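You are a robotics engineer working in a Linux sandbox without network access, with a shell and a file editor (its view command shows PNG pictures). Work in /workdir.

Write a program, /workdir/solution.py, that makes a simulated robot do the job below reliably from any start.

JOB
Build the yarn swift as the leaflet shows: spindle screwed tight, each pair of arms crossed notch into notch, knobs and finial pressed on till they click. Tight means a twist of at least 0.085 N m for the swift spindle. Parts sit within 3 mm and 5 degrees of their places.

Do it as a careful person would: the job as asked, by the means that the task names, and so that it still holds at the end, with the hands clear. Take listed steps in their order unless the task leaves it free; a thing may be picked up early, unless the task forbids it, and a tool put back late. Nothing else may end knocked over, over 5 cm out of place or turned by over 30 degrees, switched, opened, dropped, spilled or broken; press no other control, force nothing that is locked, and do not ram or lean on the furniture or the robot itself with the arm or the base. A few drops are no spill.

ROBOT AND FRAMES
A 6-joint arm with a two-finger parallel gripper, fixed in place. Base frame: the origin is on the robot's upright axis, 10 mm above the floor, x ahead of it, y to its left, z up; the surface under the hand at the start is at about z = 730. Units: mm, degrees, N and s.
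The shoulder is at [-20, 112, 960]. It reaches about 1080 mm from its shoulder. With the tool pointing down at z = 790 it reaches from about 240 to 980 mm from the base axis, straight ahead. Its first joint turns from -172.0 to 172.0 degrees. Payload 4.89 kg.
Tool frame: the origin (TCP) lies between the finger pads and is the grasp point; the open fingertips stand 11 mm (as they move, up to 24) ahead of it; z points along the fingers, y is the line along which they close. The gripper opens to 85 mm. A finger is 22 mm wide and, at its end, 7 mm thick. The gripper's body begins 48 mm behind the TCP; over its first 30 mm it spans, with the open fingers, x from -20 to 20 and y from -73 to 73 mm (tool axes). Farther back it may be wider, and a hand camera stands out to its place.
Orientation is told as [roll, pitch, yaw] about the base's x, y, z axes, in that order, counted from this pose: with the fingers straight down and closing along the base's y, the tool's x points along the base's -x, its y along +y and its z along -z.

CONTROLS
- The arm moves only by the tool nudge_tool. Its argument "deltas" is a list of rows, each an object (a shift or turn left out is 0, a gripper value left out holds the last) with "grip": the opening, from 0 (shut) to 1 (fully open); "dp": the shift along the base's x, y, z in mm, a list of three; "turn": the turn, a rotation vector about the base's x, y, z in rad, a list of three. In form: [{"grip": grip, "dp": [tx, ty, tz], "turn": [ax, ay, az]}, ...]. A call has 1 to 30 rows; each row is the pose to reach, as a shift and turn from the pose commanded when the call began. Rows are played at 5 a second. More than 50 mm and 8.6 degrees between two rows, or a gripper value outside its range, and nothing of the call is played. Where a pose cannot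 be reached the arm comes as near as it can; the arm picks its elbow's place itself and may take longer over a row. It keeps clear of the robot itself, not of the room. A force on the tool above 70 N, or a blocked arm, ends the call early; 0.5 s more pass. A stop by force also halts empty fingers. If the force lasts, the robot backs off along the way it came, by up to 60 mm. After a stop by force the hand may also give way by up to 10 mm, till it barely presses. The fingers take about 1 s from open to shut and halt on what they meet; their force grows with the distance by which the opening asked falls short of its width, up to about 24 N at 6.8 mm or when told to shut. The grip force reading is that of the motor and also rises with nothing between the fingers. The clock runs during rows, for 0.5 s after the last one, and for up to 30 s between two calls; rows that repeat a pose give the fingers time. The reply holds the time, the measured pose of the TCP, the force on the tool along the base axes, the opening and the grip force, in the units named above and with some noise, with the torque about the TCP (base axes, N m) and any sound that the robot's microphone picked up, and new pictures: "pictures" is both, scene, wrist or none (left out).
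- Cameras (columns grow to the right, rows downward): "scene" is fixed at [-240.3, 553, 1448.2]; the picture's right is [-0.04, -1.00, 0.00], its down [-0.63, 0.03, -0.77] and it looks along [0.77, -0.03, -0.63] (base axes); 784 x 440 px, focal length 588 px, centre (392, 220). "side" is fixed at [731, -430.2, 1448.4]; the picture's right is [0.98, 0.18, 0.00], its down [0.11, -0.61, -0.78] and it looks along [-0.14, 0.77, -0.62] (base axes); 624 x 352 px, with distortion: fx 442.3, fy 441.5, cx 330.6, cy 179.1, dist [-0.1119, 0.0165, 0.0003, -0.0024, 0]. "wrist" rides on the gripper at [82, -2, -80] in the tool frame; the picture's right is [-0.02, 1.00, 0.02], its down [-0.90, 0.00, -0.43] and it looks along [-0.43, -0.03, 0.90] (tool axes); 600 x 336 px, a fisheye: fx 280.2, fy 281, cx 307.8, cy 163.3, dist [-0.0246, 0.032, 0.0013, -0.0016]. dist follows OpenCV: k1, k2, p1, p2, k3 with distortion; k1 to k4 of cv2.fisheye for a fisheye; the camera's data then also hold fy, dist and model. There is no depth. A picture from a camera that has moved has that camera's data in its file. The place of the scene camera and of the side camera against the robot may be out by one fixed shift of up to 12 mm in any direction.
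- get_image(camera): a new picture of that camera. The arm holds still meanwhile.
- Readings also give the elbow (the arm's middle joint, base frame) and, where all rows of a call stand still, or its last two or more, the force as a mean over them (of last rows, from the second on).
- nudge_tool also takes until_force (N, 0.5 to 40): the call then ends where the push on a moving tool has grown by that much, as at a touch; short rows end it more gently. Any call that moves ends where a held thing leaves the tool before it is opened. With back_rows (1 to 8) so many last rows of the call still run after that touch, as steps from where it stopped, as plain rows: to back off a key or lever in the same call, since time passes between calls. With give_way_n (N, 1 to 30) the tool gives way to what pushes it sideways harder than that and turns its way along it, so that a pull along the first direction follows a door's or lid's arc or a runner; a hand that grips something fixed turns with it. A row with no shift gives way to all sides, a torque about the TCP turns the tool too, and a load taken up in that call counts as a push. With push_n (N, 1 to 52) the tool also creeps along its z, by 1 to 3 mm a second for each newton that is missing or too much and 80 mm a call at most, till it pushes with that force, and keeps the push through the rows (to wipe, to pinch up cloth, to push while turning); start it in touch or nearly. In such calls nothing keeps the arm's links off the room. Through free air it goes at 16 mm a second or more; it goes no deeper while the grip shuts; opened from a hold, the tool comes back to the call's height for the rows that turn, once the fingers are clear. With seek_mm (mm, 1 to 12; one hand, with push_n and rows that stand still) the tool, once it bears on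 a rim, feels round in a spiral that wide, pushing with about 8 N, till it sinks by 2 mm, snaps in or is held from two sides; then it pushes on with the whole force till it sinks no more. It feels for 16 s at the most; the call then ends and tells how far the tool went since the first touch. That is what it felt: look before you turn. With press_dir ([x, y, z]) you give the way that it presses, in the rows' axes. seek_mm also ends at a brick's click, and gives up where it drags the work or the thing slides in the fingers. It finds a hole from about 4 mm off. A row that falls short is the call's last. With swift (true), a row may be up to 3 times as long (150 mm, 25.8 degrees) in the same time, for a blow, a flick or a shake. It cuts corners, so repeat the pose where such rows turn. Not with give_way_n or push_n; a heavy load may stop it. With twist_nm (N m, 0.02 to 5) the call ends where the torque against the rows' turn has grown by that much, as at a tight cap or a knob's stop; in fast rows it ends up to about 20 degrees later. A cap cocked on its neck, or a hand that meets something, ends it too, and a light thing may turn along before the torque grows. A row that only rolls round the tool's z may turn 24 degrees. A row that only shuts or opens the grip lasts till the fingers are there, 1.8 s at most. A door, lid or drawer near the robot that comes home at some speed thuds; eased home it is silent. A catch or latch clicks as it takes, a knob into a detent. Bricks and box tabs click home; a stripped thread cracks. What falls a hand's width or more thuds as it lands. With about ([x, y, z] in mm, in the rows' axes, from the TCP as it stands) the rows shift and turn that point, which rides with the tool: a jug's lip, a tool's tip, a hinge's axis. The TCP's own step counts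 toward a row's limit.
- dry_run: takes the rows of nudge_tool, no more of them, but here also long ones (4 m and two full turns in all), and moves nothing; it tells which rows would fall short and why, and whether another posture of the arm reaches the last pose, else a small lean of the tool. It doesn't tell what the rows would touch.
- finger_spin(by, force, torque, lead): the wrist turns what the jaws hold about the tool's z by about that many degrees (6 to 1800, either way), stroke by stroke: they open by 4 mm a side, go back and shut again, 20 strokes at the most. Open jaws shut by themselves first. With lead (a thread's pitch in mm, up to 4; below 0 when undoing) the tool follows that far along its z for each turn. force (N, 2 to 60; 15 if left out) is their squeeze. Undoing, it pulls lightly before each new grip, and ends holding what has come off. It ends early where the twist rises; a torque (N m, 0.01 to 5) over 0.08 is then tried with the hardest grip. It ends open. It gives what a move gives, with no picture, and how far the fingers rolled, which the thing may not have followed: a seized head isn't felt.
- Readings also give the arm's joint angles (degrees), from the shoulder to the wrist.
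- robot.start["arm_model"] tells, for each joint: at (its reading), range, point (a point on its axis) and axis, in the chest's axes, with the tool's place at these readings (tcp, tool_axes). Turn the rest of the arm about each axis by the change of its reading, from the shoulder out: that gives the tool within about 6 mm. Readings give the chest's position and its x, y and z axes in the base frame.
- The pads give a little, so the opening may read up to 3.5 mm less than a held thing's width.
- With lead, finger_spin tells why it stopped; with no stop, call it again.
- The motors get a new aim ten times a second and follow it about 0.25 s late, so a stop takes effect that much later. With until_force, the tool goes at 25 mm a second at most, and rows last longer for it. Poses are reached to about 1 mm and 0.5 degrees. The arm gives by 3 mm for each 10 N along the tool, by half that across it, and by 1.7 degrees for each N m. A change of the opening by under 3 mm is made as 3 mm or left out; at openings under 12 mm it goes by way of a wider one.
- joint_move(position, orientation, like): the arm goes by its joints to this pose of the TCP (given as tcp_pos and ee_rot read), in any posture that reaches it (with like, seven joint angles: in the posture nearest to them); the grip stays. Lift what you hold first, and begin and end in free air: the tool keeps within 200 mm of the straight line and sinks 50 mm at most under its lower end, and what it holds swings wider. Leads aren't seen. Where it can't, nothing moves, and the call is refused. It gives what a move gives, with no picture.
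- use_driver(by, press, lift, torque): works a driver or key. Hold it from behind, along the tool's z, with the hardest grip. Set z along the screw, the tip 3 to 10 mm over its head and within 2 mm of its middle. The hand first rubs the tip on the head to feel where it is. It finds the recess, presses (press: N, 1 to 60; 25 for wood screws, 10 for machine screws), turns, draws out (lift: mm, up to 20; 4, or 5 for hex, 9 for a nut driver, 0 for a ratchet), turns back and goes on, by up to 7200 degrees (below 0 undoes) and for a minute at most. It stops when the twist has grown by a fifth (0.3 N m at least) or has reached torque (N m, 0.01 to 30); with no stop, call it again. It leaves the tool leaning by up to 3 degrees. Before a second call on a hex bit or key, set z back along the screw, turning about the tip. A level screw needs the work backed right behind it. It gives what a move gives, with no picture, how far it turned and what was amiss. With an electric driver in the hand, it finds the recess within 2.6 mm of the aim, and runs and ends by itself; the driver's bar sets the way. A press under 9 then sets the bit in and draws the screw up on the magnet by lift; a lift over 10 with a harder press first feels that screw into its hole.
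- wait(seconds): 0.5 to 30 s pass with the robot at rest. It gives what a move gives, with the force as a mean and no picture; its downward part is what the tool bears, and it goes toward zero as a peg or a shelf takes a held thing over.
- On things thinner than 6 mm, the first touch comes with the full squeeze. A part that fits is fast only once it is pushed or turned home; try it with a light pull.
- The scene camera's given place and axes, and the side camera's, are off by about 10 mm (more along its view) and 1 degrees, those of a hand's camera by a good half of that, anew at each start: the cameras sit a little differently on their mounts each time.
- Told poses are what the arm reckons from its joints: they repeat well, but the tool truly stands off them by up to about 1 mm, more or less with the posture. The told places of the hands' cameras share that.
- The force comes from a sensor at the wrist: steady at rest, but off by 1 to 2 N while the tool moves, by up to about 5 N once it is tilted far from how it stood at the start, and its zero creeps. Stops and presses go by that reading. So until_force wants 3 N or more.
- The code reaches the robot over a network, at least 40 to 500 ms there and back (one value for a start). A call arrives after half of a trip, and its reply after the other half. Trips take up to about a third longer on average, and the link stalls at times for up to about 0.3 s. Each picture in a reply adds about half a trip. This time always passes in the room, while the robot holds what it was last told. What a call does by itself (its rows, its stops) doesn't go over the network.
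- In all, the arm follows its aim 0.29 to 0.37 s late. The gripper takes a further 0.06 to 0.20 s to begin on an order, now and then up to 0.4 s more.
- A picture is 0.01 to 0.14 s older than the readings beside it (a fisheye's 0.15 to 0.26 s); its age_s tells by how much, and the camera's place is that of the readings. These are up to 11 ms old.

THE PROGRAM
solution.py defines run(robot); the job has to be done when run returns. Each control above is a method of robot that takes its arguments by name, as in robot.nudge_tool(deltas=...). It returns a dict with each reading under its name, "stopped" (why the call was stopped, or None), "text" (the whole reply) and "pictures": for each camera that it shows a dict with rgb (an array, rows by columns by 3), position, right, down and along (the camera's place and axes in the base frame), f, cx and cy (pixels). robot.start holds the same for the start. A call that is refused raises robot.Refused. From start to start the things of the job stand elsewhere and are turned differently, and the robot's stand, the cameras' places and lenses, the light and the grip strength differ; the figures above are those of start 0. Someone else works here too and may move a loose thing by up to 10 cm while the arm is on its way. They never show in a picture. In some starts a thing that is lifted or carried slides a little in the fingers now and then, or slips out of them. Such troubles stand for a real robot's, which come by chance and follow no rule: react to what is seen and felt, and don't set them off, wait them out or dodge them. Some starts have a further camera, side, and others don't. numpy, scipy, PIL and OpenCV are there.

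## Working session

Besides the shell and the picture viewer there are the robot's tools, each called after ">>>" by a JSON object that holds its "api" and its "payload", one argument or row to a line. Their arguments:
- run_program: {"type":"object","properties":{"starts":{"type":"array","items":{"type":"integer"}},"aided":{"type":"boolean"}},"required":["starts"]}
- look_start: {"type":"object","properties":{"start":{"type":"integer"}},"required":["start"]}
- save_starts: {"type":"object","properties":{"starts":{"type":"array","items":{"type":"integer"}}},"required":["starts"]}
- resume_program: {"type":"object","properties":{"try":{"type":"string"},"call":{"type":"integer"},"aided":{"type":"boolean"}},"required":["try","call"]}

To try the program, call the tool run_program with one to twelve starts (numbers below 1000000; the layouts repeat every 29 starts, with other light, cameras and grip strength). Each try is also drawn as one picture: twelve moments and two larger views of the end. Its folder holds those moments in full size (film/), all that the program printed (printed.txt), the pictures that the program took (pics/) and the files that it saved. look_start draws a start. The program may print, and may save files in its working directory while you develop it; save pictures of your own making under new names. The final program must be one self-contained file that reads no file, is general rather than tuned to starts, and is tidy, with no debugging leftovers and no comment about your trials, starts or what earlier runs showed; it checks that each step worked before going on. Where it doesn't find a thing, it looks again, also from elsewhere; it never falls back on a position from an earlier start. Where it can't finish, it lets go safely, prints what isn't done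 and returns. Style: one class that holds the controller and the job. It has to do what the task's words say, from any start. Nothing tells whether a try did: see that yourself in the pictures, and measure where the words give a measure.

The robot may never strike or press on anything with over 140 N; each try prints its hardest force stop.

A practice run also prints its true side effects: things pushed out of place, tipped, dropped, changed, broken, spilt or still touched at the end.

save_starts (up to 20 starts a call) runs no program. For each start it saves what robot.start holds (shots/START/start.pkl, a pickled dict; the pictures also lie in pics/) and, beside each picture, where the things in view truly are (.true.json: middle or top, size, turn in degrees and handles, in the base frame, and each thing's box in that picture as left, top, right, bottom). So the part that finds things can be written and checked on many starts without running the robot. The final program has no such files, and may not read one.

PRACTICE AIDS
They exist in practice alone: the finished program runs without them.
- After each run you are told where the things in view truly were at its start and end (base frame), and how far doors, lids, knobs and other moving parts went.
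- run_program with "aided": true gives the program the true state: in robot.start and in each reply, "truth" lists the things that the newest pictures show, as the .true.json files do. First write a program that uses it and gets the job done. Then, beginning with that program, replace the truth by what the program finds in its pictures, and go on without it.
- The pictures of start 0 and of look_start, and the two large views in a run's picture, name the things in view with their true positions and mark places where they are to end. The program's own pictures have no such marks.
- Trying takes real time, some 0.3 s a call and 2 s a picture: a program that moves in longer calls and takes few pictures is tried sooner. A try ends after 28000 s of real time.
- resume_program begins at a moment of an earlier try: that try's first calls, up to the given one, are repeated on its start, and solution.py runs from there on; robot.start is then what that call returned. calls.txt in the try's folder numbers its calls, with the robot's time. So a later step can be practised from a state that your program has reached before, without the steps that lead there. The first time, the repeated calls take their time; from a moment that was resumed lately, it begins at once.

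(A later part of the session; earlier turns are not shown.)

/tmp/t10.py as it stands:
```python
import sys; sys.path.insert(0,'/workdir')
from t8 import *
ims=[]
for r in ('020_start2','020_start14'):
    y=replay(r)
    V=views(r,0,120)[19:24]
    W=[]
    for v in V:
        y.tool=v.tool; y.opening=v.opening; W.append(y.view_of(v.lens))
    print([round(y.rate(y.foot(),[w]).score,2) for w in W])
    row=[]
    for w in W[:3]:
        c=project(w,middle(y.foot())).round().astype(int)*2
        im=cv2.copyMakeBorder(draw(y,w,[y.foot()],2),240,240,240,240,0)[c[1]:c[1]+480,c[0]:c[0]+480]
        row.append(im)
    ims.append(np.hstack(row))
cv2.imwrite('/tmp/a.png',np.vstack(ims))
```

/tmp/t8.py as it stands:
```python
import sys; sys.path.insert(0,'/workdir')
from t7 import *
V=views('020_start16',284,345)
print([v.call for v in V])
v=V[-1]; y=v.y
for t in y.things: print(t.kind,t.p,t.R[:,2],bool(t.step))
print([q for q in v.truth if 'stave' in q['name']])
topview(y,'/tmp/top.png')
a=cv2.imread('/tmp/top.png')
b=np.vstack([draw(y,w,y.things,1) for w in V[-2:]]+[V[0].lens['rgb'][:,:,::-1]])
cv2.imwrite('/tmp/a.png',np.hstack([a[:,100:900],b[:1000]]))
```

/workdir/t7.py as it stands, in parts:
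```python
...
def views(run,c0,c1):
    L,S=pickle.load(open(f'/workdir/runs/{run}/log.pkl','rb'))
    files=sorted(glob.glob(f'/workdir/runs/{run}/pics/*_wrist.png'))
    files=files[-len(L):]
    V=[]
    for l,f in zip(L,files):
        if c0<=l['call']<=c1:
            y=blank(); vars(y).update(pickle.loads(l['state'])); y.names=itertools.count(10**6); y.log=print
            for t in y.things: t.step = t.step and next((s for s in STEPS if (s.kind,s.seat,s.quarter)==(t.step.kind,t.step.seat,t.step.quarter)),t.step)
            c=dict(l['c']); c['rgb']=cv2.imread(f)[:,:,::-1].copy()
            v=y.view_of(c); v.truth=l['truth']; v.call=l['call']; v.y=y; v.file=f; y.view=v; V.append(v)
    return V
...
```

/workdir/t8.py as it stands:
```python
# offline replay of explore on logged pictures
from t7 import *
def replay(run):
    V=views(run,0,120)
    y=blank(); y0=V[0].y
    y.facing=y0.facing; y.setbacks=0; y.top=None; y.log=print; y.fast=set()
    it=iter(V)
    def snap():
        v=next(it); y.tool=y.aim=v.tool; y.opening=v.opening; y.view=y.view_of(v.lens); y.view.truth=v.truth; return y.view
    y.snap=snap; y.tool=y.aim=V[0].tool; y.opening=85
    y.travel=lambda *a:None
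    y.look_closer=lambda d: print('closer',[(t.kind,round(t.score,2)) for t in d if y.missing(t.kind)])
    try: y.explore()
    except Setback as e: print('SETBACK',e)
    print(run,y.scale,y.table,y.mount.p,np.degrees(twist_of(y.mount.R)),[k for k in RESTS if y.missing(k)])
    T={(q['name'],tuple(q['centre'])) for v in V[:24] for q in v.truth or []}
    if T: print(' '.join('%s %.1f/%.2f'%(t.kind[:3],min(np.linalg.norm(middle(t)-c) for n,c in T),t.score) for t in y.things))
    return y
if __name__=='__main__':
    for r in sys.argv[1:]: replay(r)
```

```bash
cd /workdir && cat src/i_job.py
```

```text
    # Where the parts belong.

    def nominal(self, step, cross_yaw):
        """A step's part at its place on an ideal swift."""
        axes = turn(UP, cross_yaw + 90 * step.quarter)
        out = ARM.reach * (step.kind in ("stave", "knob"))
        place = Record(kind=step.kind, name=next(self.names), step=step, scale=self.scale, R=axes,
                       p=self.axis() + self.scale * (step.seat * UP + out * axes[:, 0]))
        notch_down = step.kind == "arm" and step.quarter
        return spun(place, turn(axes[:, 0], 180), middle(place)) if notch_down else place

    def seat(self, step):
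        """A step's part at its place on the swift as it stands."""
        place = self.nominal(step, self.cross_yaw)
        if step.kind == "stave":
            marks = [hole for arm in self.built("arm") for hole in holes(arm)]
        else:
            marks = [world(stave, bounds("stave")[1] * UP) for stave in self.built("stave")]

        def nearest(point):
            return min(marks, key=lambda mark: apart(mark, point))

        if step.kind in ("stave", "knob"):
            return shifted(place, (nearest(place.p) - place.p) * [1, 1, 0])
        if step.kind == "arm" and marks:
            a, b = map(nearest, holes(place))
            place = spun(place, turn(UP, heading(a - b) - heading(place.R[:, 0])), place.p)
            return shifted(place, np.clip((a + b) / 2 - place.p, -0.5, 0.5) * [1, 1, 0])
        return place

    def clearing(self, step):
        """The height over its seat at which a step's part is clear of the swift."""
        return (step.entry - step.seat) * self.scale + 20

    def choose_cross_yaw(self):
        """Turns the cross so that the hand gets at its ends, and at the parts that lie near it."""
        foot = self.foot()
        queue = sorted(self.others(foot), key=lambda thing: apart(middle(thing), foot.p))
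        around = cloud_of([thing for thing in queue if thing.kind != "spindle"])

        def judge(yaw):
            seats = [self.nominal(step, yaw) for step in STEPS]
            cost = 0
            for count, seat in enumerate(seats):
                if seat.kind == "arm":
                    cost += max(0, 30 - gap_to(seat, around)) ** 2 / 40
                if seat.kind in ("stave", "knob"):
                    cloud = cloud_of(self.all_of("leaflet") + self.all_of("stave") + seats[:count])
                    judge_grasp = partial(self.place_plan, [seat], self.clearing(seat.step), cloud)
                    cost += min(12, cheapest(grasps(seat), judge_grasp)[0])
                earlier = sum(other.kind == seat.kind for other in seats[:count])
                for thing in [t for t in queue if t.kind == seat.kind][earlier:earlier + 1]:
                    if count > 2 and apart(middle(thing), foot.p) < 260:
                        cost += min(12, self.transfer_plan(thing, more=seats[:count])[0])
            return cost, yaw

        return cheapest([(0, bearing(foot.p) + yaw) for yaw in range(-45, 45, 9)], judge)[1]

    # Handling parts.

    def lift_for(self, thing):
        """How far a thing has to go straight up to come free."""
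        for step in STEPS:
            if step.kind == thing.kind and self.built("spindle") and apart(middle(thing), self.axis()) < 10:
                return max(10, self.table + step.entry * self.scale - lowest(thing))
        return 25 if thing.kind == "stave" else 10

    def choose(self, place):
        """A loose part for a place, freshly measured."""
        def cost(thing):
            wrong_way = (thing.kind == "arm") * (1 - thing.R[2] @ place.R[2])
            return 30 * wrong_way + min(20, self.transfer_plan(thing)[0]) + apart(middle(thing), place.p) / 150

        for _ in range(4):
            if self.missing(place.kind) and min(map(cost, self.loose(place.kind)), default=50) >= 20:
                self.hunt(place.kind)
            chosen = min(self.loose(place.kind), key=cost)
            self.review(chosen, 210)
            for thing in self.loose(place.kind):
                if thing.name == chosen.name and thing.R[2] @ chosen.R[2] > 0.7:
                    return thing
        raise Setback(f"the {place.kind} is not where it was seen")

    def fetch(self, place, rise):
        """Takes a part in a grasp that fits its place; sets it down anew where that helps."""
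        for _ in range(5):
            thing = self.choose(place)
            direct = self.transfer_plan(thing, [place], rise)
            if thing.kind == "spindle" and not upright(thing):
                direct = NOTHING
            staged = self.staging_plan(thing) if direct[0] > 5 else NOTHING
            if direct[0] < staged[0] + 2.5:
                return self.pick(direct[1])
            self.stage(thing, staged[1])
        raise Setback(f"no grasp suits the {place.kind}")

    def stage(self, thing, plan):
        """Moves a thing to a handier spot; if there is no plan for that, the cage first makes way."""
        outward = middle(thing) - self.axis()
        shaded = not plan and self.built("stave") and np.linalg.norm(outward) < 260
        if shaded:
            self.turn_cage(wrap(heading(outward) + (45, 30, 60)[self.setbacks % 3] - self.cross_yaw, 90))
            plan = self.staging_plan(thing)[1]
        if plan:
            self.pick(plan)
            self.set_down([plan.place])
        else:
            self.shove(thing)
        if shaded:
            self.turn_cage(wrap(self.roomy_yaw - self.cross_yaw, 90))

    def staging_plan(self, thing):
        """A plan to move a thing to a free spot, upright if that can be done."""
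        for places in self.stagings(thing):
            found = self.transfer_plan(thing, places, 30)
            if found[1]:
                return found
        return NOTHING

    def stagings(self, thing):
        """Lists of free places for a thing, the more useful way of resting first.

        An arm that lies on its side is let go aslant, so that it drops on the face that it needs.
        """
        if thing.kind == "arm":
            roll = 90 * round(heading(thing.R[2, :0:-1]) / 90)
            notches_up = sum(arm.R[2, 2] > 0.7 for arm in self.all_of("arm"))
            if roll % 180:
                roll *= 0.5 if notches_up < 2 else 1.5
            ways = [((X, roll), range(0, 360 if roll % 180 else 180, 30))]
        else:
            ways = [((X, 0), [0])] * (thing.kind != "stave")
            ways += [(rest, (70, -85)) for rest in RESTS[thing.kind] if rest[0] is Y]
        spots = self.free_spots(thing)[:9:4]
        for rest, yaws in ways:
            yield [moved(thing, self.resting(thing.kind, rest, bearing(spot) + yaw, spot))
                   for spot in spots for yaw in yaws]

    def shove(self, thing):
        """Pushes a thing that the fingers can't get round toward free room."""
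        path = self.shove_plan(thing)
        if path is None:
            raise Setback(f"the hand can't get at the {thing.kind}")
        above, start, end, _ = path
        self.travel(above, 0.0)
        self.play(straight(above, start, 5) + straight(start, end, 5), touch=8)
        self.note(shifted(thing, (self.tool.p - start.p) * [0.85, 0.85, 0]))
        self.glide(shifted(self.aim, above.p - start.p))

    def close_on(self, plan):
        """Shuts the fingers on a thing, and returns it as it was last seen."""
        self.travel(plan.hover, plan.opening)
        thing = self.fit(plan.thing, [self.snap()], (6, 4, 3, 2), (1, 1, 0.2, 0.1, 0.1, 1))
        if refuted(thing):
            raise Setback(f"the {thing.kind} is no longer where it was seen")
        thing = thing if certain(thing) else plan.thing
        tool = compose(thing, plan.grasp)
        lifted = shifted(tool, (plan.lifted.p - tool.p) * UP)
        touched = self.play(straight(self.aim, lifted, 5) + straight(lifted, tool, 3) + [tool], touch=6)
        if touched and self.tool.p[2] > tool.p[2] + 2.5:
            raise Setback(f"the fingers met something over the {thing.kind}")
        if touched:
            self.rise(1.5)
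        self.grip(0)
        if abs(self.opening - plan.grasp.width) > 3:
            raise Setback(f"the fingers closed to {self.opening} mm on the {thing.kind}")
        return thing

    def pick(self, plan):
        thing = self.close_on(plan)
        self.held = centred(moved(thing, compose(inverse(self.tool), thing)))
        self.held.width = plan.grasp.width
        self.things = self.others(thing)
        lifted = shifted(self.aim, (plan.lifted.p - self.aim.p) * UP)
        self.play(straight(self.aim, lifted, 5) + straight(lifted, plan.hover, 15))
        self.check_hold()

    def carry(self, places, rise):
        """Brings the held thing to a height over one of its places, and returns that place."""
        for _ in range(3):
            grasp = moved(self.held, inverse(self.held))
            place = self.place_plan(places, rise, cloud_of(self.things), grasp)[1]
            if place is None:
                raise Setback(f"the {self.held.kind} can't be set down as it is held")
            self.travel(self.tool_for(shifted(place, rise * UP)))
            if not self.has_slid():
                break
        return place

    def has_slid(self):
        """Looks at the held thing, and corrects its pose if it has moved in the fingers."""
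        def support(fitted):
            change = np.linalg.norm(middle(fitted) - middle(thing)) + angle(fitted.R[:, 2], thing.R[:, 2])
            return fitted.score * min(fitted.shown, stayed.shown) - 0.25 * change

        views, thing = [self.snap()], self.in_hand()
        across, pads = self.tool.R[:, 1], self.tool.p + 16 * self.tool.R[:, 2]
        frame = np.c_[unit(cross(across, UP)), across, cross(unit(cross(across, UP)), across)]
        stayed = self.fit(thing, views, (2, 2), (0.2, 0.2, 0.2, 0.2, 0.2, 0.2), frame)
        pivot, swing_range = (middle(thing), 56) if extent(thing) < 45 else (pads, 24)
        starts = [shifted(spun(thing, turn(across, degrees), pivot), -down * UP)
                  for degrees in range(-swing_range, swing_range + 1, 4) for down in range(0, 16, 3)]
        best = max((self.fit(start, views, (6, 4, 3, 2), (0.7, 0.3, 2, 0.3, 2, 0.3), frame) for start in starts),
                   key=support)
        self.log("inhand", thing.kind, stayed.score, stayed.shown, best.score, best.shown, (middle(best) - middle(thing)) @ frame, np.degrees(twist_of(best.R @ thing.R.T) @ across))
        if best.score < max(stayed.score + 0.15, 0.5):
            return False
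        self.held = centred(moved(self.held, compose(inverse(self.tool), best)))
        return True

    def descend(self, place, beyond=1.0):
        """Lowers the held thing toward a place till it touches, and returns its height over that place."""
        step = 3 if self.in_hand().p[2] > place.p[2] + 30 else 1.5
        touch = 4 if self.held.kind in ("arm", "stave", "knob") else 7
        self.glide(self.tool_for(shifted(place, -beyond * UP)), step, touch)
        self.check_hold()
        self.log("descend", self.in_hand().p - place.p, self.force)
        return self.in_hand().p[2] - place.p[2]

    def rub(self):
        """Slides the held thing to and fro under a light push, so that it finds its way in."""
        self.play([shifted(self.aim, [2.2 * np.sin(1.1 * row), 2.2 * np.sin(0.8 * row), -1.5])
                   for row in range(29)] + [self.aim])
        self.log("rubbed", self.tool.p - self.aim.p, self.force)

    def lower(self, place, within=3.0):
        """Lowers the held thing on to a place, feeling about where it catches. True if it got there."""
        height = self.in_hand().p[2] - place.p[2] - 11
        for count, radius in enumerate((0, 1.2, 1.2, 2.5, 2.5, 3.5)):
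            tried = shifted(place, turn(UP, 150 * count) @ X * radius)
            self.glide(self.tool_for(shifted(tried, (height + 3) * UP)), 5)
            before, height = np.inf, self.descend(tried)
            while within <= height < before - 2:
                self.rub()
                before, height = height, self.descend(tried)
            if height < within:
                return True
        return False

    def let_go(self, place, rise):
        """Opens the fingers and lifts them off a thing that is now at a place."""
        thing, height = moved(place, self.in_hand()), self.in_hand().p[2] - place.p[2]
        self.grip(self.held.width + RELEASE)
        self.held = None
        self.note(thing if height > 3 and place.step else place)
        self.rise(max(rise - height, 10), 15)

    def set_down(self, places):
        place = self.carry(places, 30 + 10 * (self.held.kind == "stave"))
        self.descend(place, 10)
        self.let_go(place, 30)

    def put_aside(self):
        """Sets the held thing down on a free spot of the table; at worst just as it hangs in the hand."""
        grasp = moved(self.held, inverse(self.held))
        for places in self.stagings(self.in_hand()):
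            if self.place_plan(places, 40, cloud_of(self.things), grasp)[1]:
                return self.set_down(places)
        hanging = [self.in_hand(pose(spot, tool_axes(bearing(spot)))) for spot in self.free_spots(self.in_hand())]
        self.set_down([shifted(thing, (1 - self.headroom(self.tool_for(thing), grasp.width, self.held)) * UP)
                       for thing in hanging[:9]])

    def screw(self, spindle, bottom):
        """Turns the spindle between the fingers tight; back first, if it jams with the tool still high."""
        for count in range(9):
            stopped = self.read(self.robot.finger_spin(by=1800, force=20, torque=THREAD.torque, lead=THREAD.lead))
            tight, height = "rose to the torque" in str(stopped), self.tool.p[2] - bottom
            self.log("spin", height, stopped)
            if tight and height > THREAD.length - 3 and count < 3:
                self.read(self.robot.finger_spin(by=-200, force=24, lead=-THREAD.lead))
            elif tight or height < -8:
                break
        self.aim = self.tool
        self.grip(45)
        self.rise(60)
        if tight:
            self.fast.add(spindle.name)

    def tighten(self, spindle):
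        plan = self.transfer_plan(spindle)[1]
        if plan:
            self.close_on(plan)
            self.screw(spindle, self.tool.p[2])
        if spindle.name not in self.fast:
            raise Setback("the spindle did not come tight")

    def hover_over(self, thing, height, opening):
        """Goes over a part of the swift, and returns the pose with the fingertips at a height on it."""
        tool = fingertips_at(thing.p + height * self.scale * UP)[1]
        if tool is None:
            raise Setback(f"the hand can't get at the {thing.kind}")
        self.travel(shifted(tool, 35 * UP), opening)
        self.gauge([self.snap()])
        seen = self.part_of(thing.step)
        if apart(seen.p, thing.p) > 20 or all(refuted(self.rate(arm, [self.view])) for arm in self.built("arm")):
            raise Setback("the swift is no longer where it was seen")
        tool = shifted(tool, (seen.p - thing.p) * [1, 1, 0])
        self.glide(shifted(tool, (bounds(thing.kind)[1, 2] - height + 8) * UP), 5)
        return tool

    def press(self, thing):
        """Presses on a part with the shut fingertips, in small steps, till it clicks."""
        tool = self.hover_over(thing, bounds(thing.kind)[1, 2], 0.0)
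        rest, self.sounds = self.force[2], []
        self.glide(shifted(tool, -PRESS.sink * UP), 1.5, touch=4)
        while not self.sounds and self.force[2] < rest + PRESS.force and self.tool.p[2] > tool.p[2] - PRESS.sink:
            self.rise(-1.6)
            self.log("press", tool.p[2] - self.tool.p[2], self.force[2] - rest, self.sounds)
        firm = self.force[2] >= rest + PRESS.force
        self.play(straight(self.aim, tool, 2) + straight(tool, shifted(tool, 25 * UP), 8))
        if "pop" in self.sounds:
            self.fast -= {knob.name for knob in self.built("knob") if apart(knob.p, thing.p) > 200}
        if self.sounds != ["snap"] and not (firm and self.setbacks):
            raise Setback(f"the {thing.kind} did not click home")
        self.fast.add(thing.name)

    def part_of(self, step):
        return next((thing for thing in self.things if thing.step is step), None)

    def sighting(self, step):
        """Looks at a step's place, and returns the best fit of its part there or a little higher."""
        views = self.review(self.seat(step), 190)
        seat = self.seat(step)
        thing = self.part_of(step) or seat
        starts = [thing] + [shifted(moved(thing, seat), height * UP) for height in (0, 4.5, 9, 14, 18)]
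        return best_of(self.fit(start, views, (5, 4, 3, 2), (1.5, 1.5, 3, 2, 2, 2)) for start in starts)

    def confirm(self, step):
        """Checks by eye that a step's part sits at its place; if not, it counts as loose again."""
        seen, seat = self.sighting(step), self.seat(step)
        off, tilt = np.linalg.norm(middle(seen) - middle(seat)), wrap(angle(seen.R[:, 2], seat.R[:, 2]), 180)
        self.log("confirm", seen.score, seen.shown, middle(seen) - middle(seat), tilt)
        if not refuted(seen) and off < 3 + 1.5 * (step.kind in ("knob", "finial")) and abs(tilt) < 5:
            return
        self.things = self.others(seen)
        if certain(seen):
            seen.step = None
            self.note(seen)
        raise Setback(f"the {step.kind} is not at its place")

    def build(self, step):
        """Does one step of the leaflet. A part that has slipped out may have dropped on to its place."""
        if step.kind == "spindle" and not self.part_of(step):
            self.review(self.foot(), 170)
        if (self.setbacks or step.kind in ("stave", "knob")) and not self.part_of(step):
            seen = self.sighting(step)
            self.log("sighting", seen.score, seen.shown)
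            if self.missing(step.kind) and certain(seen) and seen.score > 0.62:
                self.note(seen)
        if not self.part_of(step):
            if not self.held:
                self.fetch(self.seat(step), self.clearing(step))
            self.mount_part(step)
        self.confirm(step)
        part = self.part_of(step)
        if step.kind == "spindle" and part.name not in self.fast:
            self.tighten(part)
        if step.kind == "finial":
            self.press(part)

    def mount_part(self, step):
        rise = self.clearing(step)
        seat = self.carry([self.seat(step)], rise)
        if refuted(self.fit(self.foot(), [self.view], (3, 2), SEATED)):
            raise Setback("the foot is no longer where it was seen")
        if step.kind == "spindle":
            if not self.lower(shifted(seat, THREAD.length * self.scale * UP), 2):
                raise Setback("the spindle did not go on to the stud")
            bottom, self.held = self.tool_for(seat).p[2], None
            self.note(seat)
            return self.screw(seat, bottom)
        if not self.lower(seat) and self.in_hand().p[2] - seat.p[2] > rise - 27:
            raise Setback(f"the {step.kind} did not go on")
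        self.let_go(seat, rise)
```

```bash
cd /workdir && cat src/g_plan.py debug.py mk.py; cat t6.py | head -40
```

```text
    # Planning: poses and paths are checked against points on the things' surfaces.

    def headroom(self, tool, opening, load=None):
        """How far the hand, and what it carries, stay over the table."""
        low = tool.p[2] + (hand_corners(opening) @ tool.R[2]).min()
        if load:
            low = min(low, lowest(moved(load, compose(tool, load))))
        return low - self.table

    def clearance(self, tool, opening, cloud, load=None):
        """How far the robot, and what it carries, stay off a cloud of points."""
        arm = posture(tool)
        if arm.slack < -0.05 or self.off_table(arm.limbs[0][0]):
            return -np.inf
        gap = hand_gap(tool, opening, cloud)
        for a, b, radius in arm.limbs:
            bottom = min(a[2], b[2]) - radius
            gap = min(gap, bottom - self.table)
            offsets = cloud.compress(cloud[2] > bottom - gap, 1) - a[:, None]
            if offsets.size:
                offsets -= np.outer(b - a, np.clip((b - a) @ offsets / ((b - a) @ (b - a)), 0, 1))
                gap = min(gap, np.sqrt((offsets ** 2).sum(0).min()) - radius)
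        return min(gap, gap_to(moved(load, compose(tool, load)), cloud)) if load else gap

    def off_table(self, point):
        """Whether a point is near the table's far edges, where walls may stand."""
        if self.top is None or apart(point, LINKS.base) < 520:
            return False
        return self.inset(point) < 90 and self.inset((point + LINKS.base) / 2) > 0

    def inset(self, point):
        return cv2.pointPolygonTest(np.float32(self.top), (float(point[0]), float(point[1])), True)

    def tightness(self, poses, opening, cloud):
        """A cost for how closely the hand passes things; infinite if it would touch them."""
        gap = np.inf
        for tool in poses:
            gap = min(gap, self.clearance(tool, opening, cloud))
            if gap < 0.7:
                return np.inf
        return max(0, 9 - gap) ** 2 / 40

    def route(self, to, opening, care=1.0):
        """Stations from here to a pose: up, over the low things and round the tall ones, and down."""
        cloud = cloud_of(self.things)
        ends = [Record(tool=tool, at=station(tool), free={},
                       gap=np.clip(self.clearance(tool, opening, cloud, self.held) - 1, -3, 5 * care ** 2))
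                for tool in (self.aim, to)]

        def margin(tool):
            ways = [apart(tool.p, end.tool.p) + 60 * np.linalg.norm(tool.R - end.tool.R) for end in ends]
            return min(care * TRAVEL_MARGIN, *(end.gap + care * way / 8 for end, way in zip(ends, ways)))

        def clear(a, b):
            return all(self.clearance(tool, opening, cloud, self.held) > margin(tool)
                       and self.headroom(tool, opening, self.held) > margin(tool)
                       for tool in curve(a, b, 14, 6))

        def judge(vias):
            for end, via in zip(ends, vias):
                if tuple(via) not in end.free:
                    end.free[tuple(via)] = clear(end.at, via)
                if not end.free[tuple(via)]:
                    return NOTHING
            return (0, [ends[0].at, *vias, ends[1].at]) if clear(*vias) else NOTHING

        def length(*stations):
            return sum(span(a, b)[0] for a, b in zip(stations, stations[1:]))

        if apart(self.aim.p, to.p) < 30 and clear(ends[0].at, ends[1].at):
            return [ends[0].at, ends[1].at]
        for end in ends:
            least = max(0, CRUISE - self.headroom(end.tool, opening, self.held))
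            end.vias = [end.at + [aside, -inward, least + up, aside, 0, 0]
                        for up in (0, 50, 110, 180, 260) for inward, aside in
                        ((0, 0), (50, 0), (120, 0), (220, 0), (340, 0), (60, 9), (60, -9))]
        options = [(length(ends[0].at, *vias, ends[1].at) + length(*vias) / 100, vias)
                   for vias in itertools.product(ends[0].vias, ends[1].vias)]
        stations = cheapest(options, judge)[1]
        if stations is None and care < 1:
            raise Setback("the hand has no free path")
        return stations or self.route(to, opening, 0.4)

    def pick_plan(self, thing, grasp, rise, cloud):
        """The cost of taking a thing with a grasp, and the poses and the opening for it."""
        def judge(option):
            twin, tool, opening, way = option
            lifted = shifted(tool, rise * UP)
            hover = shifted(lifted, way * 50)
            if min(self.headroom(tool, width) for width in (opening, grasp.width)) < 1.0:
                return NOTHING
            poses = [tool] + straight(tool, lifted, 14) + straight(lifted, hover, 14)
            cost = self.tightness(poses, opening, cloud)
            load = None if thing.kind == "rack" else moved(twin, inverse(grasp))
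            if cost == np.inf or min(self.clearance(q, grasp.width, cloud, load) for q in poses[-4:]) < 0:
                return NOTHING
            return cost, Record(thing=twin, grasp=grasp, lifted=lifted, hover=hover, opening=opening)

        options = []
        for twin in twins(thing):
            tool = compose(twin, grasp)
            cost = strain(tool)
            ways = [(0, UP), (0.1, -tool.R[:, 2]), (0.5, unit(UP - 2 * unit(tool.R[:, 2] * [1, 1, 0])))]
            options += [(cost + more + further, (twin, tool, grasp.width + 2 * gap, way))
                        for more, gap in ((0, 9), (0.4, 4.5), (1.2, 2))
                        for further, way in (ways if lean(tool) > 20 else ways[:1])]
        return cheapest(options, judge)

    def place_plan(self, places, rise, cloud, grasp):
        """The cost of lowering a thing by a height on to one of its places, and that place."""
        def judge(place):
            tool = compose(place, grasp)
            if self.headroom(tool, grasp.width) < 0.5:
                return NOTHING
            poses = [tool] + straight(tool, shifted(tool, rise * UP), 16)[::-1]
            return self.tightness(poses, grasp.width + RELEASE, cloud), place

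        for place in places:
            beneath = (cloud[2] < lowest(place) + 1) & (apart(cloud.T, place.p) < extent(place) + 35)
            cloud = cloud.compress(~beneath, 1)
        options = [(max(strain(shifted(compose(twin, grasp), height * UP)) for height in (0, rise)), twin)
                   for place in places for twin in twins(place)]
        return cheapest(options, judge)

    def transfer_plan(self, thing, places=(), rise=0, more=()):
        """The cost and the plan of the best way to take a thing, and to set it on one of its places."""
        cloud, lift = cloud_of(self.others(thing, more)), self.lift_for(thing)

        def judge(grasp):
            if hand_gap(compose(thing, grasp), grasp.width + 16, cloud_of([thing])) < 5:
                return NOTHING
            cost, plan = self.pick_plan(thing, grasp, lift, cloud)
            if plan and places:
                further, plan.place = self.place_plan(places, rise, cloud, grasp)
                cost += further
            return cost, plan

        return cheapest(grasps(thing), judge)

    def shove_plan(self, thing):
        """The corners of a path on which the shut fingers push a thing to where it can be taken."""
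        cloud, own = cloud_of(self.others(thing)), cloud_of([thing])

        def judge_tool(way, tool):
            while hand_gap(tool, 0, own) < 6:
                tool = shifted(tool, -3 * way)
            back, end = -60 * tool.R[:, 2], shifted(tool, 56 * way)
            path = [shifted(tool, back), tool, end, shifted(end, back)]
            poses = [to for a, b in zip(path, path[1:]) for to in straight(a, b, 12)]
            if hand_gap(path[0], 0, own) < 6:
                return NOTHING
            return max(map(strain, path)) + self.tightness(poses, 0, cloud), path

        def judge(way):
            tools = [pose(middle(thing) - fingertip(0) * axes[:, 2], axes) for yaw in range(0, 360, 90)
                     for pitch in (0, -25, -50) for axes in [tool_axes(heading(way) + yaw, pitch)]]
            tools = [(lean(tool) / 50, shifted(tool, (2.5 - self.headroom(tool, 0)) * UP)) for tool in tools]
            cost, path = cheapest(tools, partial(judge_tool, way))
            return (cost + min(20, self.transfer_plan(shifted(thing, 50 * way))[0]), path) if path else NOTHING

        ways = []
        for way in (turn(UP, heading(thing.R[:, 2] + thing.R[:, 0]) + yaw) @ X for yaw in range(0, 360, 45)):
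            gap = min(gap_to(shifted(thing, far * way), cloud) for far in (12, 25, 37, 50))
            if self.inset(middle(thing) + 50 * way) > min(90, self.inset(middle(thing))):
                ways.append((3 * max(-gap, 0), way))
        return cheapest(ways, judge)[1]

    def free_spots(self, thing):
        """Places on the table with room for a thing and for the hand, the handiest first."""
        cloud, foot = cloud_of(self.others(thing)), self.all_of("foot")
        rated = []
        for aside, radius in itertools.product(range(-40, 41, 4), range(510, 780, 35)):
            spot = polar(self.facing + aside, radius, self.table)
            room = min(apart(cloud.T, spot).min(), self.inset(spot) - 60,
                       *(apart(f.p, spot) - ARM.half * self.scale - 20 for f in foot))
            if room > 40:
                cramped = max(0, extent(thing) + 70 - room)
                rated.append((8 * cramped + apart(spot, middle(thing)) + abs(radius - 620), spot))
        return [spot for _, spot in sorted(rated, key=lambda pair: pair[0])]

    def vantage(self, thing, distance, taken):
        """A tool pose that shows a thing well, from another side than the views taken."""
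        point, cloud = middle(thing), cloud_of(self.things)
        camera = compose(inverse(self.view.tool), self.view)
        opening = self.opening if self.held else FULL_OPENING

        def judge(tool):
            if min(self.clearance(tool, opening, cloud, self.held),
                   self.headroom(tool, opening, self.held) - 30) < 25:
                return NOTHING
            hiding = self.others(thing, [self.in_hand(tool)] if self.held else [])
            return 3 * (1 - self.outline(thing, moved(self.view, compose(tool, camera)), hiding).share), tool

        options = []
        for farther, slant, yaw in itertools.product((0, 60, 130), (14, 30, 48), range(-180, 180, 30)):
            axes = tool_axes(bearing(point) + yaw, 14 - slant)
            sight = axes @ turn(Y, -14) @ UP
            tool = pose(point - (distance + farther) * sight - axes @ camera.p, axes)
            alike = sum(max(0, 1 - angle(sight, point - view.p) / 45) for view in taken)
            way = np.linalg.norm(tool.p - self.aim.p) / 1500 + np.linalg.norm(tool.R - self.aim.R) / 12
            options.append((strain(tool) + farther / 150 + abs(slant - 34) / 60 + 2 * alike + way, tool))
        return cheapest(options, judge)[1]

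    def look(self, thing, count=2, distance=200):
        """Views of a thing from several sides."""
        views = []
        for _ in range(count):
            tool = self.vantage(thing, distance, views)
            if tool is None:
                raise Setback(f"the {thing.kind} can't be looked at")
            self.travel(tool, None if self.held else FULL_OPENING)
            views.append(self.snap())
        return views


# ---- development only ----
import pickle, time, traceback, sys
np.set_printoptions(suppress=True, precision=2, linewidth=200)
def _log(self, *a):
    _print('[%d]' % self.calls, *[np.round(v, 2) if isinstance(v, (float, np.ndarray, np.floating)) else v for v in a], file=_OUT, flush=True)
_OUT = open('log.txt', 'w'); _print = print
def print(*a): _print(*a); _log(YarnSwift, 'PRINT', *a)
YarnSwift.log = _log; YarnSwift.calls = 0; YarnSwift.now = 0
class _Spy:
    def __init__(s, r):
        s.r = r; s.start = dict(r.start); s.Refused = r.Refused; s.truth = r.start.get('truth')
        if RESUME: s.start['pictures'] = dict(scene=dict(position=[0, 0, 1400], along=[.7, 0, -.7]))
    def __getattr__(s, n):
        def f(**k):
            if YarnSwift.calls > LIMIT: raise KeyError('call limit')
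            o = getattr(s.r, n)(**k); YarnSwift.calls += 1; YarnSwift.now = o.get('time', YarnSwift.now)
            if o.get('heard') or (o['stopped'] and 'as was asked' not in o['stopped']): _log(YarnSwift, '!!', n, o.get('heard'), o['stopped'] or '')
            if o.get('truth'): s.truth = o['truth']
            return o
        return f
def _wrap(name, before=None, after=None):
    f = getattr(YarnSwift, name)
    def g(self, *a, **k):
        if before: before(self, *a)
        r = f(self, *a, **k)
        if after: after(self, r, *a)
        return r
    setattr(YarnSwift, name, g)
_LOG = []; _STATES = {}; LIMIT = 1100
def _state(self): return pickle.dumps({k: v for k, v in vars(self).items() if k not in ('robot', 'view', 'names') and not callable(v)})
def _snapped(self, v):
    c = dict(v.lens); c.pop('rgb')
    _LOG.append(dict(c=c, call=self.calls, truth=self.robot.truth, state=_state(self)))
def _begin(self, step):
    _STATES[self.calls] = _state(self); self.log('=== STEP', STEPS.index(step), step.label, 'cpu', round(time.process_time()))
def _desc(t): return '%s(%d,%d,%.1f)%.2f' % (t.kind[:3], *middle(t), getattr(t, 'score', 0))
def _mark(name):
    def f(self):
        _STATES[self.calls] = _state(self); self.log('=== STEP', name, 'cpu', round(time.process_time()))
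    _wrap(name, before=f)
_mark('press_knobs'); _mark('clear_prop')
_wrap('snap', after=_snapped); _wrap('build', before=_begin)
_wrap('explore', after=lambda s, r: s.log('scale %.4f' % s.scale, s.table, s.mount.p, np.degrees(twist_of(s.mount.R)), 'missing', [k for k in RESTS if s.missing(k)], 'foot', s.foot().p, round(apart(s.foot().p, LINKS.base))))
_wrap('close_on', before=lambda s, p: s.log('pick', _desc(p.thing), 'lean', round(lean(p.hover)), 'grasp', p.grasp.p, 'gap', (p.opening - p.grasp.width) / 2))
_wrap('hunt', before=lambda s, k: s.log('HUNT', k))
_wrap('look_closer', before=lambda s, d: any(map(s.missing, RESTS)) and s.log('closer', [k for k in RESTS if s.missing(k)], [_desc(t) for t in d if s.missing(t.kind)][:4]))
def _upd0(s, *a): s._names = {t.name: t for t in s.things}
def _upd1(s, r, *a):
    now = {t.name: t for t in s.things}; old = vars(s).pop('_names', now)
    gone = [_desc(t) for n, t in old.items() if n not in now]; new = [_desc(t) for n, t in now.items() if n not in old or np.linalg.norm(middle(t) - middle(old[n])) > 2.5]
    if gone or new: s.log('UPDATE gone', gone, 'new', new)
_wrap('update', _upd0, _upd1)
def _slid(s, r):
    t = s.in_hand(); c = [q for q in s.robot.truth or [] if t.kind in q['name'].split()[-1] and np.linalg.norm(q['centre'] - middle(t)) < 60]
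    if c: s.log('  TRUE', r, c[0]['centre'] - middle(t), c[0]['tilt'], round(angle(t.R[:, 2], UP)))
    elif r: s.log('  SLID')
_wrap('has_slid', after=_slid)
def _gauged(s, r, *a):
    c = [q for q in s.robot.truth or [] if 'spindle' in q['name']]
    if c and s.built(): s.log('  axis err', s.axis()[:2] - c[0]['centre'][:2], s.axis()[2] - s.table)
_wrap('gauge', after=_gauged)
DROPS = {}
_travel = YarnSwift.travel; _picks = {}; _rng = np.random.default_rng()
def _picked(s, r, p):
    k = p.thing.kind; _picks[k] = _picks.get(k, 0) + 1; _picks['drop'] = _picks[k] in DROPS.get(k, ())
_wrap('pick', after=_picked)
def _clumsy(self, to, opening=None):
    if self.held and _picks.pop('drop', 0):
        st = self.route(to, self.opening); poses = [q for a, b in zip(st, st[1:]) for q in curve(a, b, 30, 7)]
        self.play(poses[:_rng.integers(3, 9)]); self.grip(self.opening + 12)
        try: self.grip(0)
        except Setback: pass
        raise Setback('PRACTICE DROP of the %s at %s' % (self.held.kind, self.tool.p))
    return _travel(self, to, opening)
YarnSwift.travel = _clumsy
def run(robot):
    y = YarnSwift(_Spy(robot))
    try:
        if RESUME:
            vars(y).update(pickle.loads(RESUME)); y.names = itertools.count(10 ** 6); YarnSwift.calls = RESUME_CALL
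            for t in y.things: t.step = t.step and STEPS[STEPS.index(t.step)]
            if not isinstance(y.fast, set): y.fast = {t.name for t in y.built('spindle')}
            y.sounds = []; y.roomy_yaw = y.roomy_yaw or y.cross_yaw
            y.snap(); y.explore = lambda: None; y.choose_cross_yaw = lambda: y.cross_yaw
            done = [t.step for t in y.things]; b = y.build; y.build = lambda s: s in done or b(s)
            if len(y.fast) >= 5: y.press_knobs = lambda: None
        y.run()
    except Exception:
        print(traceback.format_exc()[-900:])
    pickle.dump((_LOG, _STATES), open('log.pkl', 'wb'))
import glob,sys,re,pickle
src=''.join(open(f).read() for f in sorted(glob.glob('/workdir/src/[a-z]_*.py')))
if sys.argv[1:2]==['final']:
    src=re.sub(r'(?m)^ *self\.log\(.*\n','',src)
else:
    src+=open('/workdir/debug.py').read()
    if len(sys.argv)>2:
        call=int(sys.argv[2]); src+='RESUME=%r\nRESUME_CALL=%d\n'%(pickle.load(open(f'/workdir/runs/{sys.argv[1]}/log.pkl','rb'))[1][call],call)
    else: src+='RESUME=None\n'
open('/workdir/solution.py','w').write(src); compile(src,'solution.py','exec'); print(src.count('\n'),'lines')
from dev import *
np.set_printoptions(suppress=True, precision=2, linewidth=200)
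def state(run,call):
    L,S=pickle.load(open(f'/workdir/runs/{run}/log.pkl','rb'))
    y=blank(); vars(y).update(pickle.loads(S[call])); y.names=itertools.count(10**6)
    for t in y.things: t.step = t.step and STEPS[STEPS.index(t.step)]
    y.log=print
    return y
def topview(y,fn,extra=()):
    im=np.full((1000,1000,3),255,np.uint8)
    c=y.foot().p
    def px(p): return np.int32(np.c_[500-(p[:,1]-c[1]),500-(p[:,0]-c[0])])
    cv2.polylines(im,[px(np.c_[y.top,0*y.top[:,0]])],True,(0,0,0))
    for t in list(y.things)+list(extra):
        for u in px(world(t,skin(t.kind))): cv2.circle(im,tuple(map(int,u)),1,(0,0,255) if any(t is e for e in extra) else (200,100,0),-1)
    cv2.imwrite(fn,im)
if __name__=='__main__':
    y=state('021_start5',512)
    for t in y.things: print(t.kind,t.p,bool(t.step))
    rack=y.the('rack'); axis=y.axis(); tip=y.the('finial').p
    print(y.stacked('finial')!=[], y.inset(rack.p))
    goals=[]
    for toward in range(0, 360, 12):
        target = axis + turn(UP, toward) @ X * PROP_REACH * y.scale
        reach = fingertips_at(target + 240 * y.scale * UP)[0]
        for slant in range(-72, 73, 12):
            degrees = wrap(toward + slant - heading(rack.p - tip))
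            goal = shifted(spun(rack, turn(UP, degrees), tip), (target - tip) * [1, 1, 0])
            if y.inset(goal.p) > RACK.half:
                goals.append((reach + apart(goal.p, rack.p) / 200 + abs(degrees) / 120, goal))
    print(len(goals), sorted(g[0] for g in goals)[:5])
    for c,g in sorted(grasps(rack),key=lambda p:p[0])[:30]:
        print(round(c,2),g.p,y.pick_plan(rack,g,10,cloud_of(y.others(rack)))[0])
    topview(y,'/tmp/top.png')
    t0=time.time(); p=y.slide_plan(rack,goals); print(time.time()-t0, p and (p.grasp.p,p.place.p,p.opening))
    topview(y,'/tmp/top.png',[p.place])
```

```bash
cd /workdir && ls runs/024_start17/pics | head -5; ls runs/024_start17/pics | wc -l; sed -i "s|files=sorted(glob.glob(f'/workdir/runs/{run}/pics/\*_wrist.png'))|files=sorted(glob.glob(f'/workdir/runs/{run}/pics/*_wrist.png'),key=lambda f:int(os.path.basename(f).split('_')[0]))|" t7.py && grep -n files= t7.py && time python3 t10.py; cat dev.py; ls runs; du -sh runs
```

```text
000_scene.json
000_scene.png
000_side.json
000_side.png
000_wrist.json
1138
5:    files=sorted(glob.glob(f'/workdir/runs/{run}/pics/*_wrist.png'),key=lambda f:int(os.path.basename(f).split('_')[0]))
6:    files=files[-len(L):]
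0.42271633350533006 270 [111.  84.  56.] [857.8  322.4  751.18]
0.48377928583536506 342 [90. 67. 43.] [857.8  322.43 751.28]
0.2919161087992942 295 [121.  83.  46.] [202.94 522.22 744.49]
0.2599990208421127 100 [171. 132.  99.] [717.35 115.32 756.44]
0.153449481496774 267 [166. 126.  92.] [720.53 728.01 751.25]
0.68354065806281 288 [116.  81.  47.] [274.5  561.19 744.26]
import glob,pickle,time,sys
from mont import mont
def source():
    parts=[open(f).read() for f in sorted(glob.glob('/workdir/src/[a-z]_*.py'))]
    if not glob.glob('/workdir/src/d_*'): parts.insert(3,'\nclass YarnSwift:\n')
    return ''.join(parts)
open('/tmp/sol.py','w').write(source())
exec(compile(source(),'/tmp/sol.py','exec'))
def blank():
    y=YarnSwift.__new__(YarnSwift); y.mount=pose([0,0,0],np.eye(3)); y.calibrated=False; y.table=740.; y.scale=1.; y.things=[]; y.names=itertools.count(); y.held=None
    return y
def load(y,run):
    L=pickle.load(open(f'/workdir/runs/{run}/log.pkl','rb')); V=[]
    for l in L:
        if l['cam']!='wrist': continue
        y.tool=pose(l['p'],l['R']); y.opening=l['w']; v=y.view_of(l['c']); v.truth=l['truth']; v.tag=l['tag']; V.append(v)
    return V
def draw(y,v,things,k=2):
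    im=cv2.resize(v.lens['rgb'][:,:,::-1].copy(),None,fx=k,fy=k,interpolation=cv2.INTER_CUBIC)
    for t in things:
        o=y.outline(t,v,y.others(t))
        for u in project(v,world(t,o.points))*k+(k-1)/2: cv2.circle(im,(int(round(u[0])),int(round(u[1]))),1 if k>1 else 0,(0,255,0),-1)
    cs,_=cv2.findContours(np.uint8(v.free),cv2.RETR_LIST,cv2.CHAIN_APPROX_NONE); cv2.drawContours(im,[np.int32(c*k) for c in cs],-1,(255,0,0),1)
    return im
003_start0
004_start0
005_start0
006_start0
007_start0
008_start0
009_start1
009_start10
009_start13
009_start14
009_start16
009_start18
009_start19
009_start2
009_start22
009_start3
009_start5
009_start6
010_start0
011_start0
012_start0
013_start0
014_start0
015_start0
016_start0
017_start0
018_start0
019_start0
020_start11
020_start14
020_start16
020_start2
020_start3
020_start5
021_start5
023_start5
024_start17
024_start21
1.3G	runs
real	0m4.387s
user	0m4.399s
sys	0m0.168s
```

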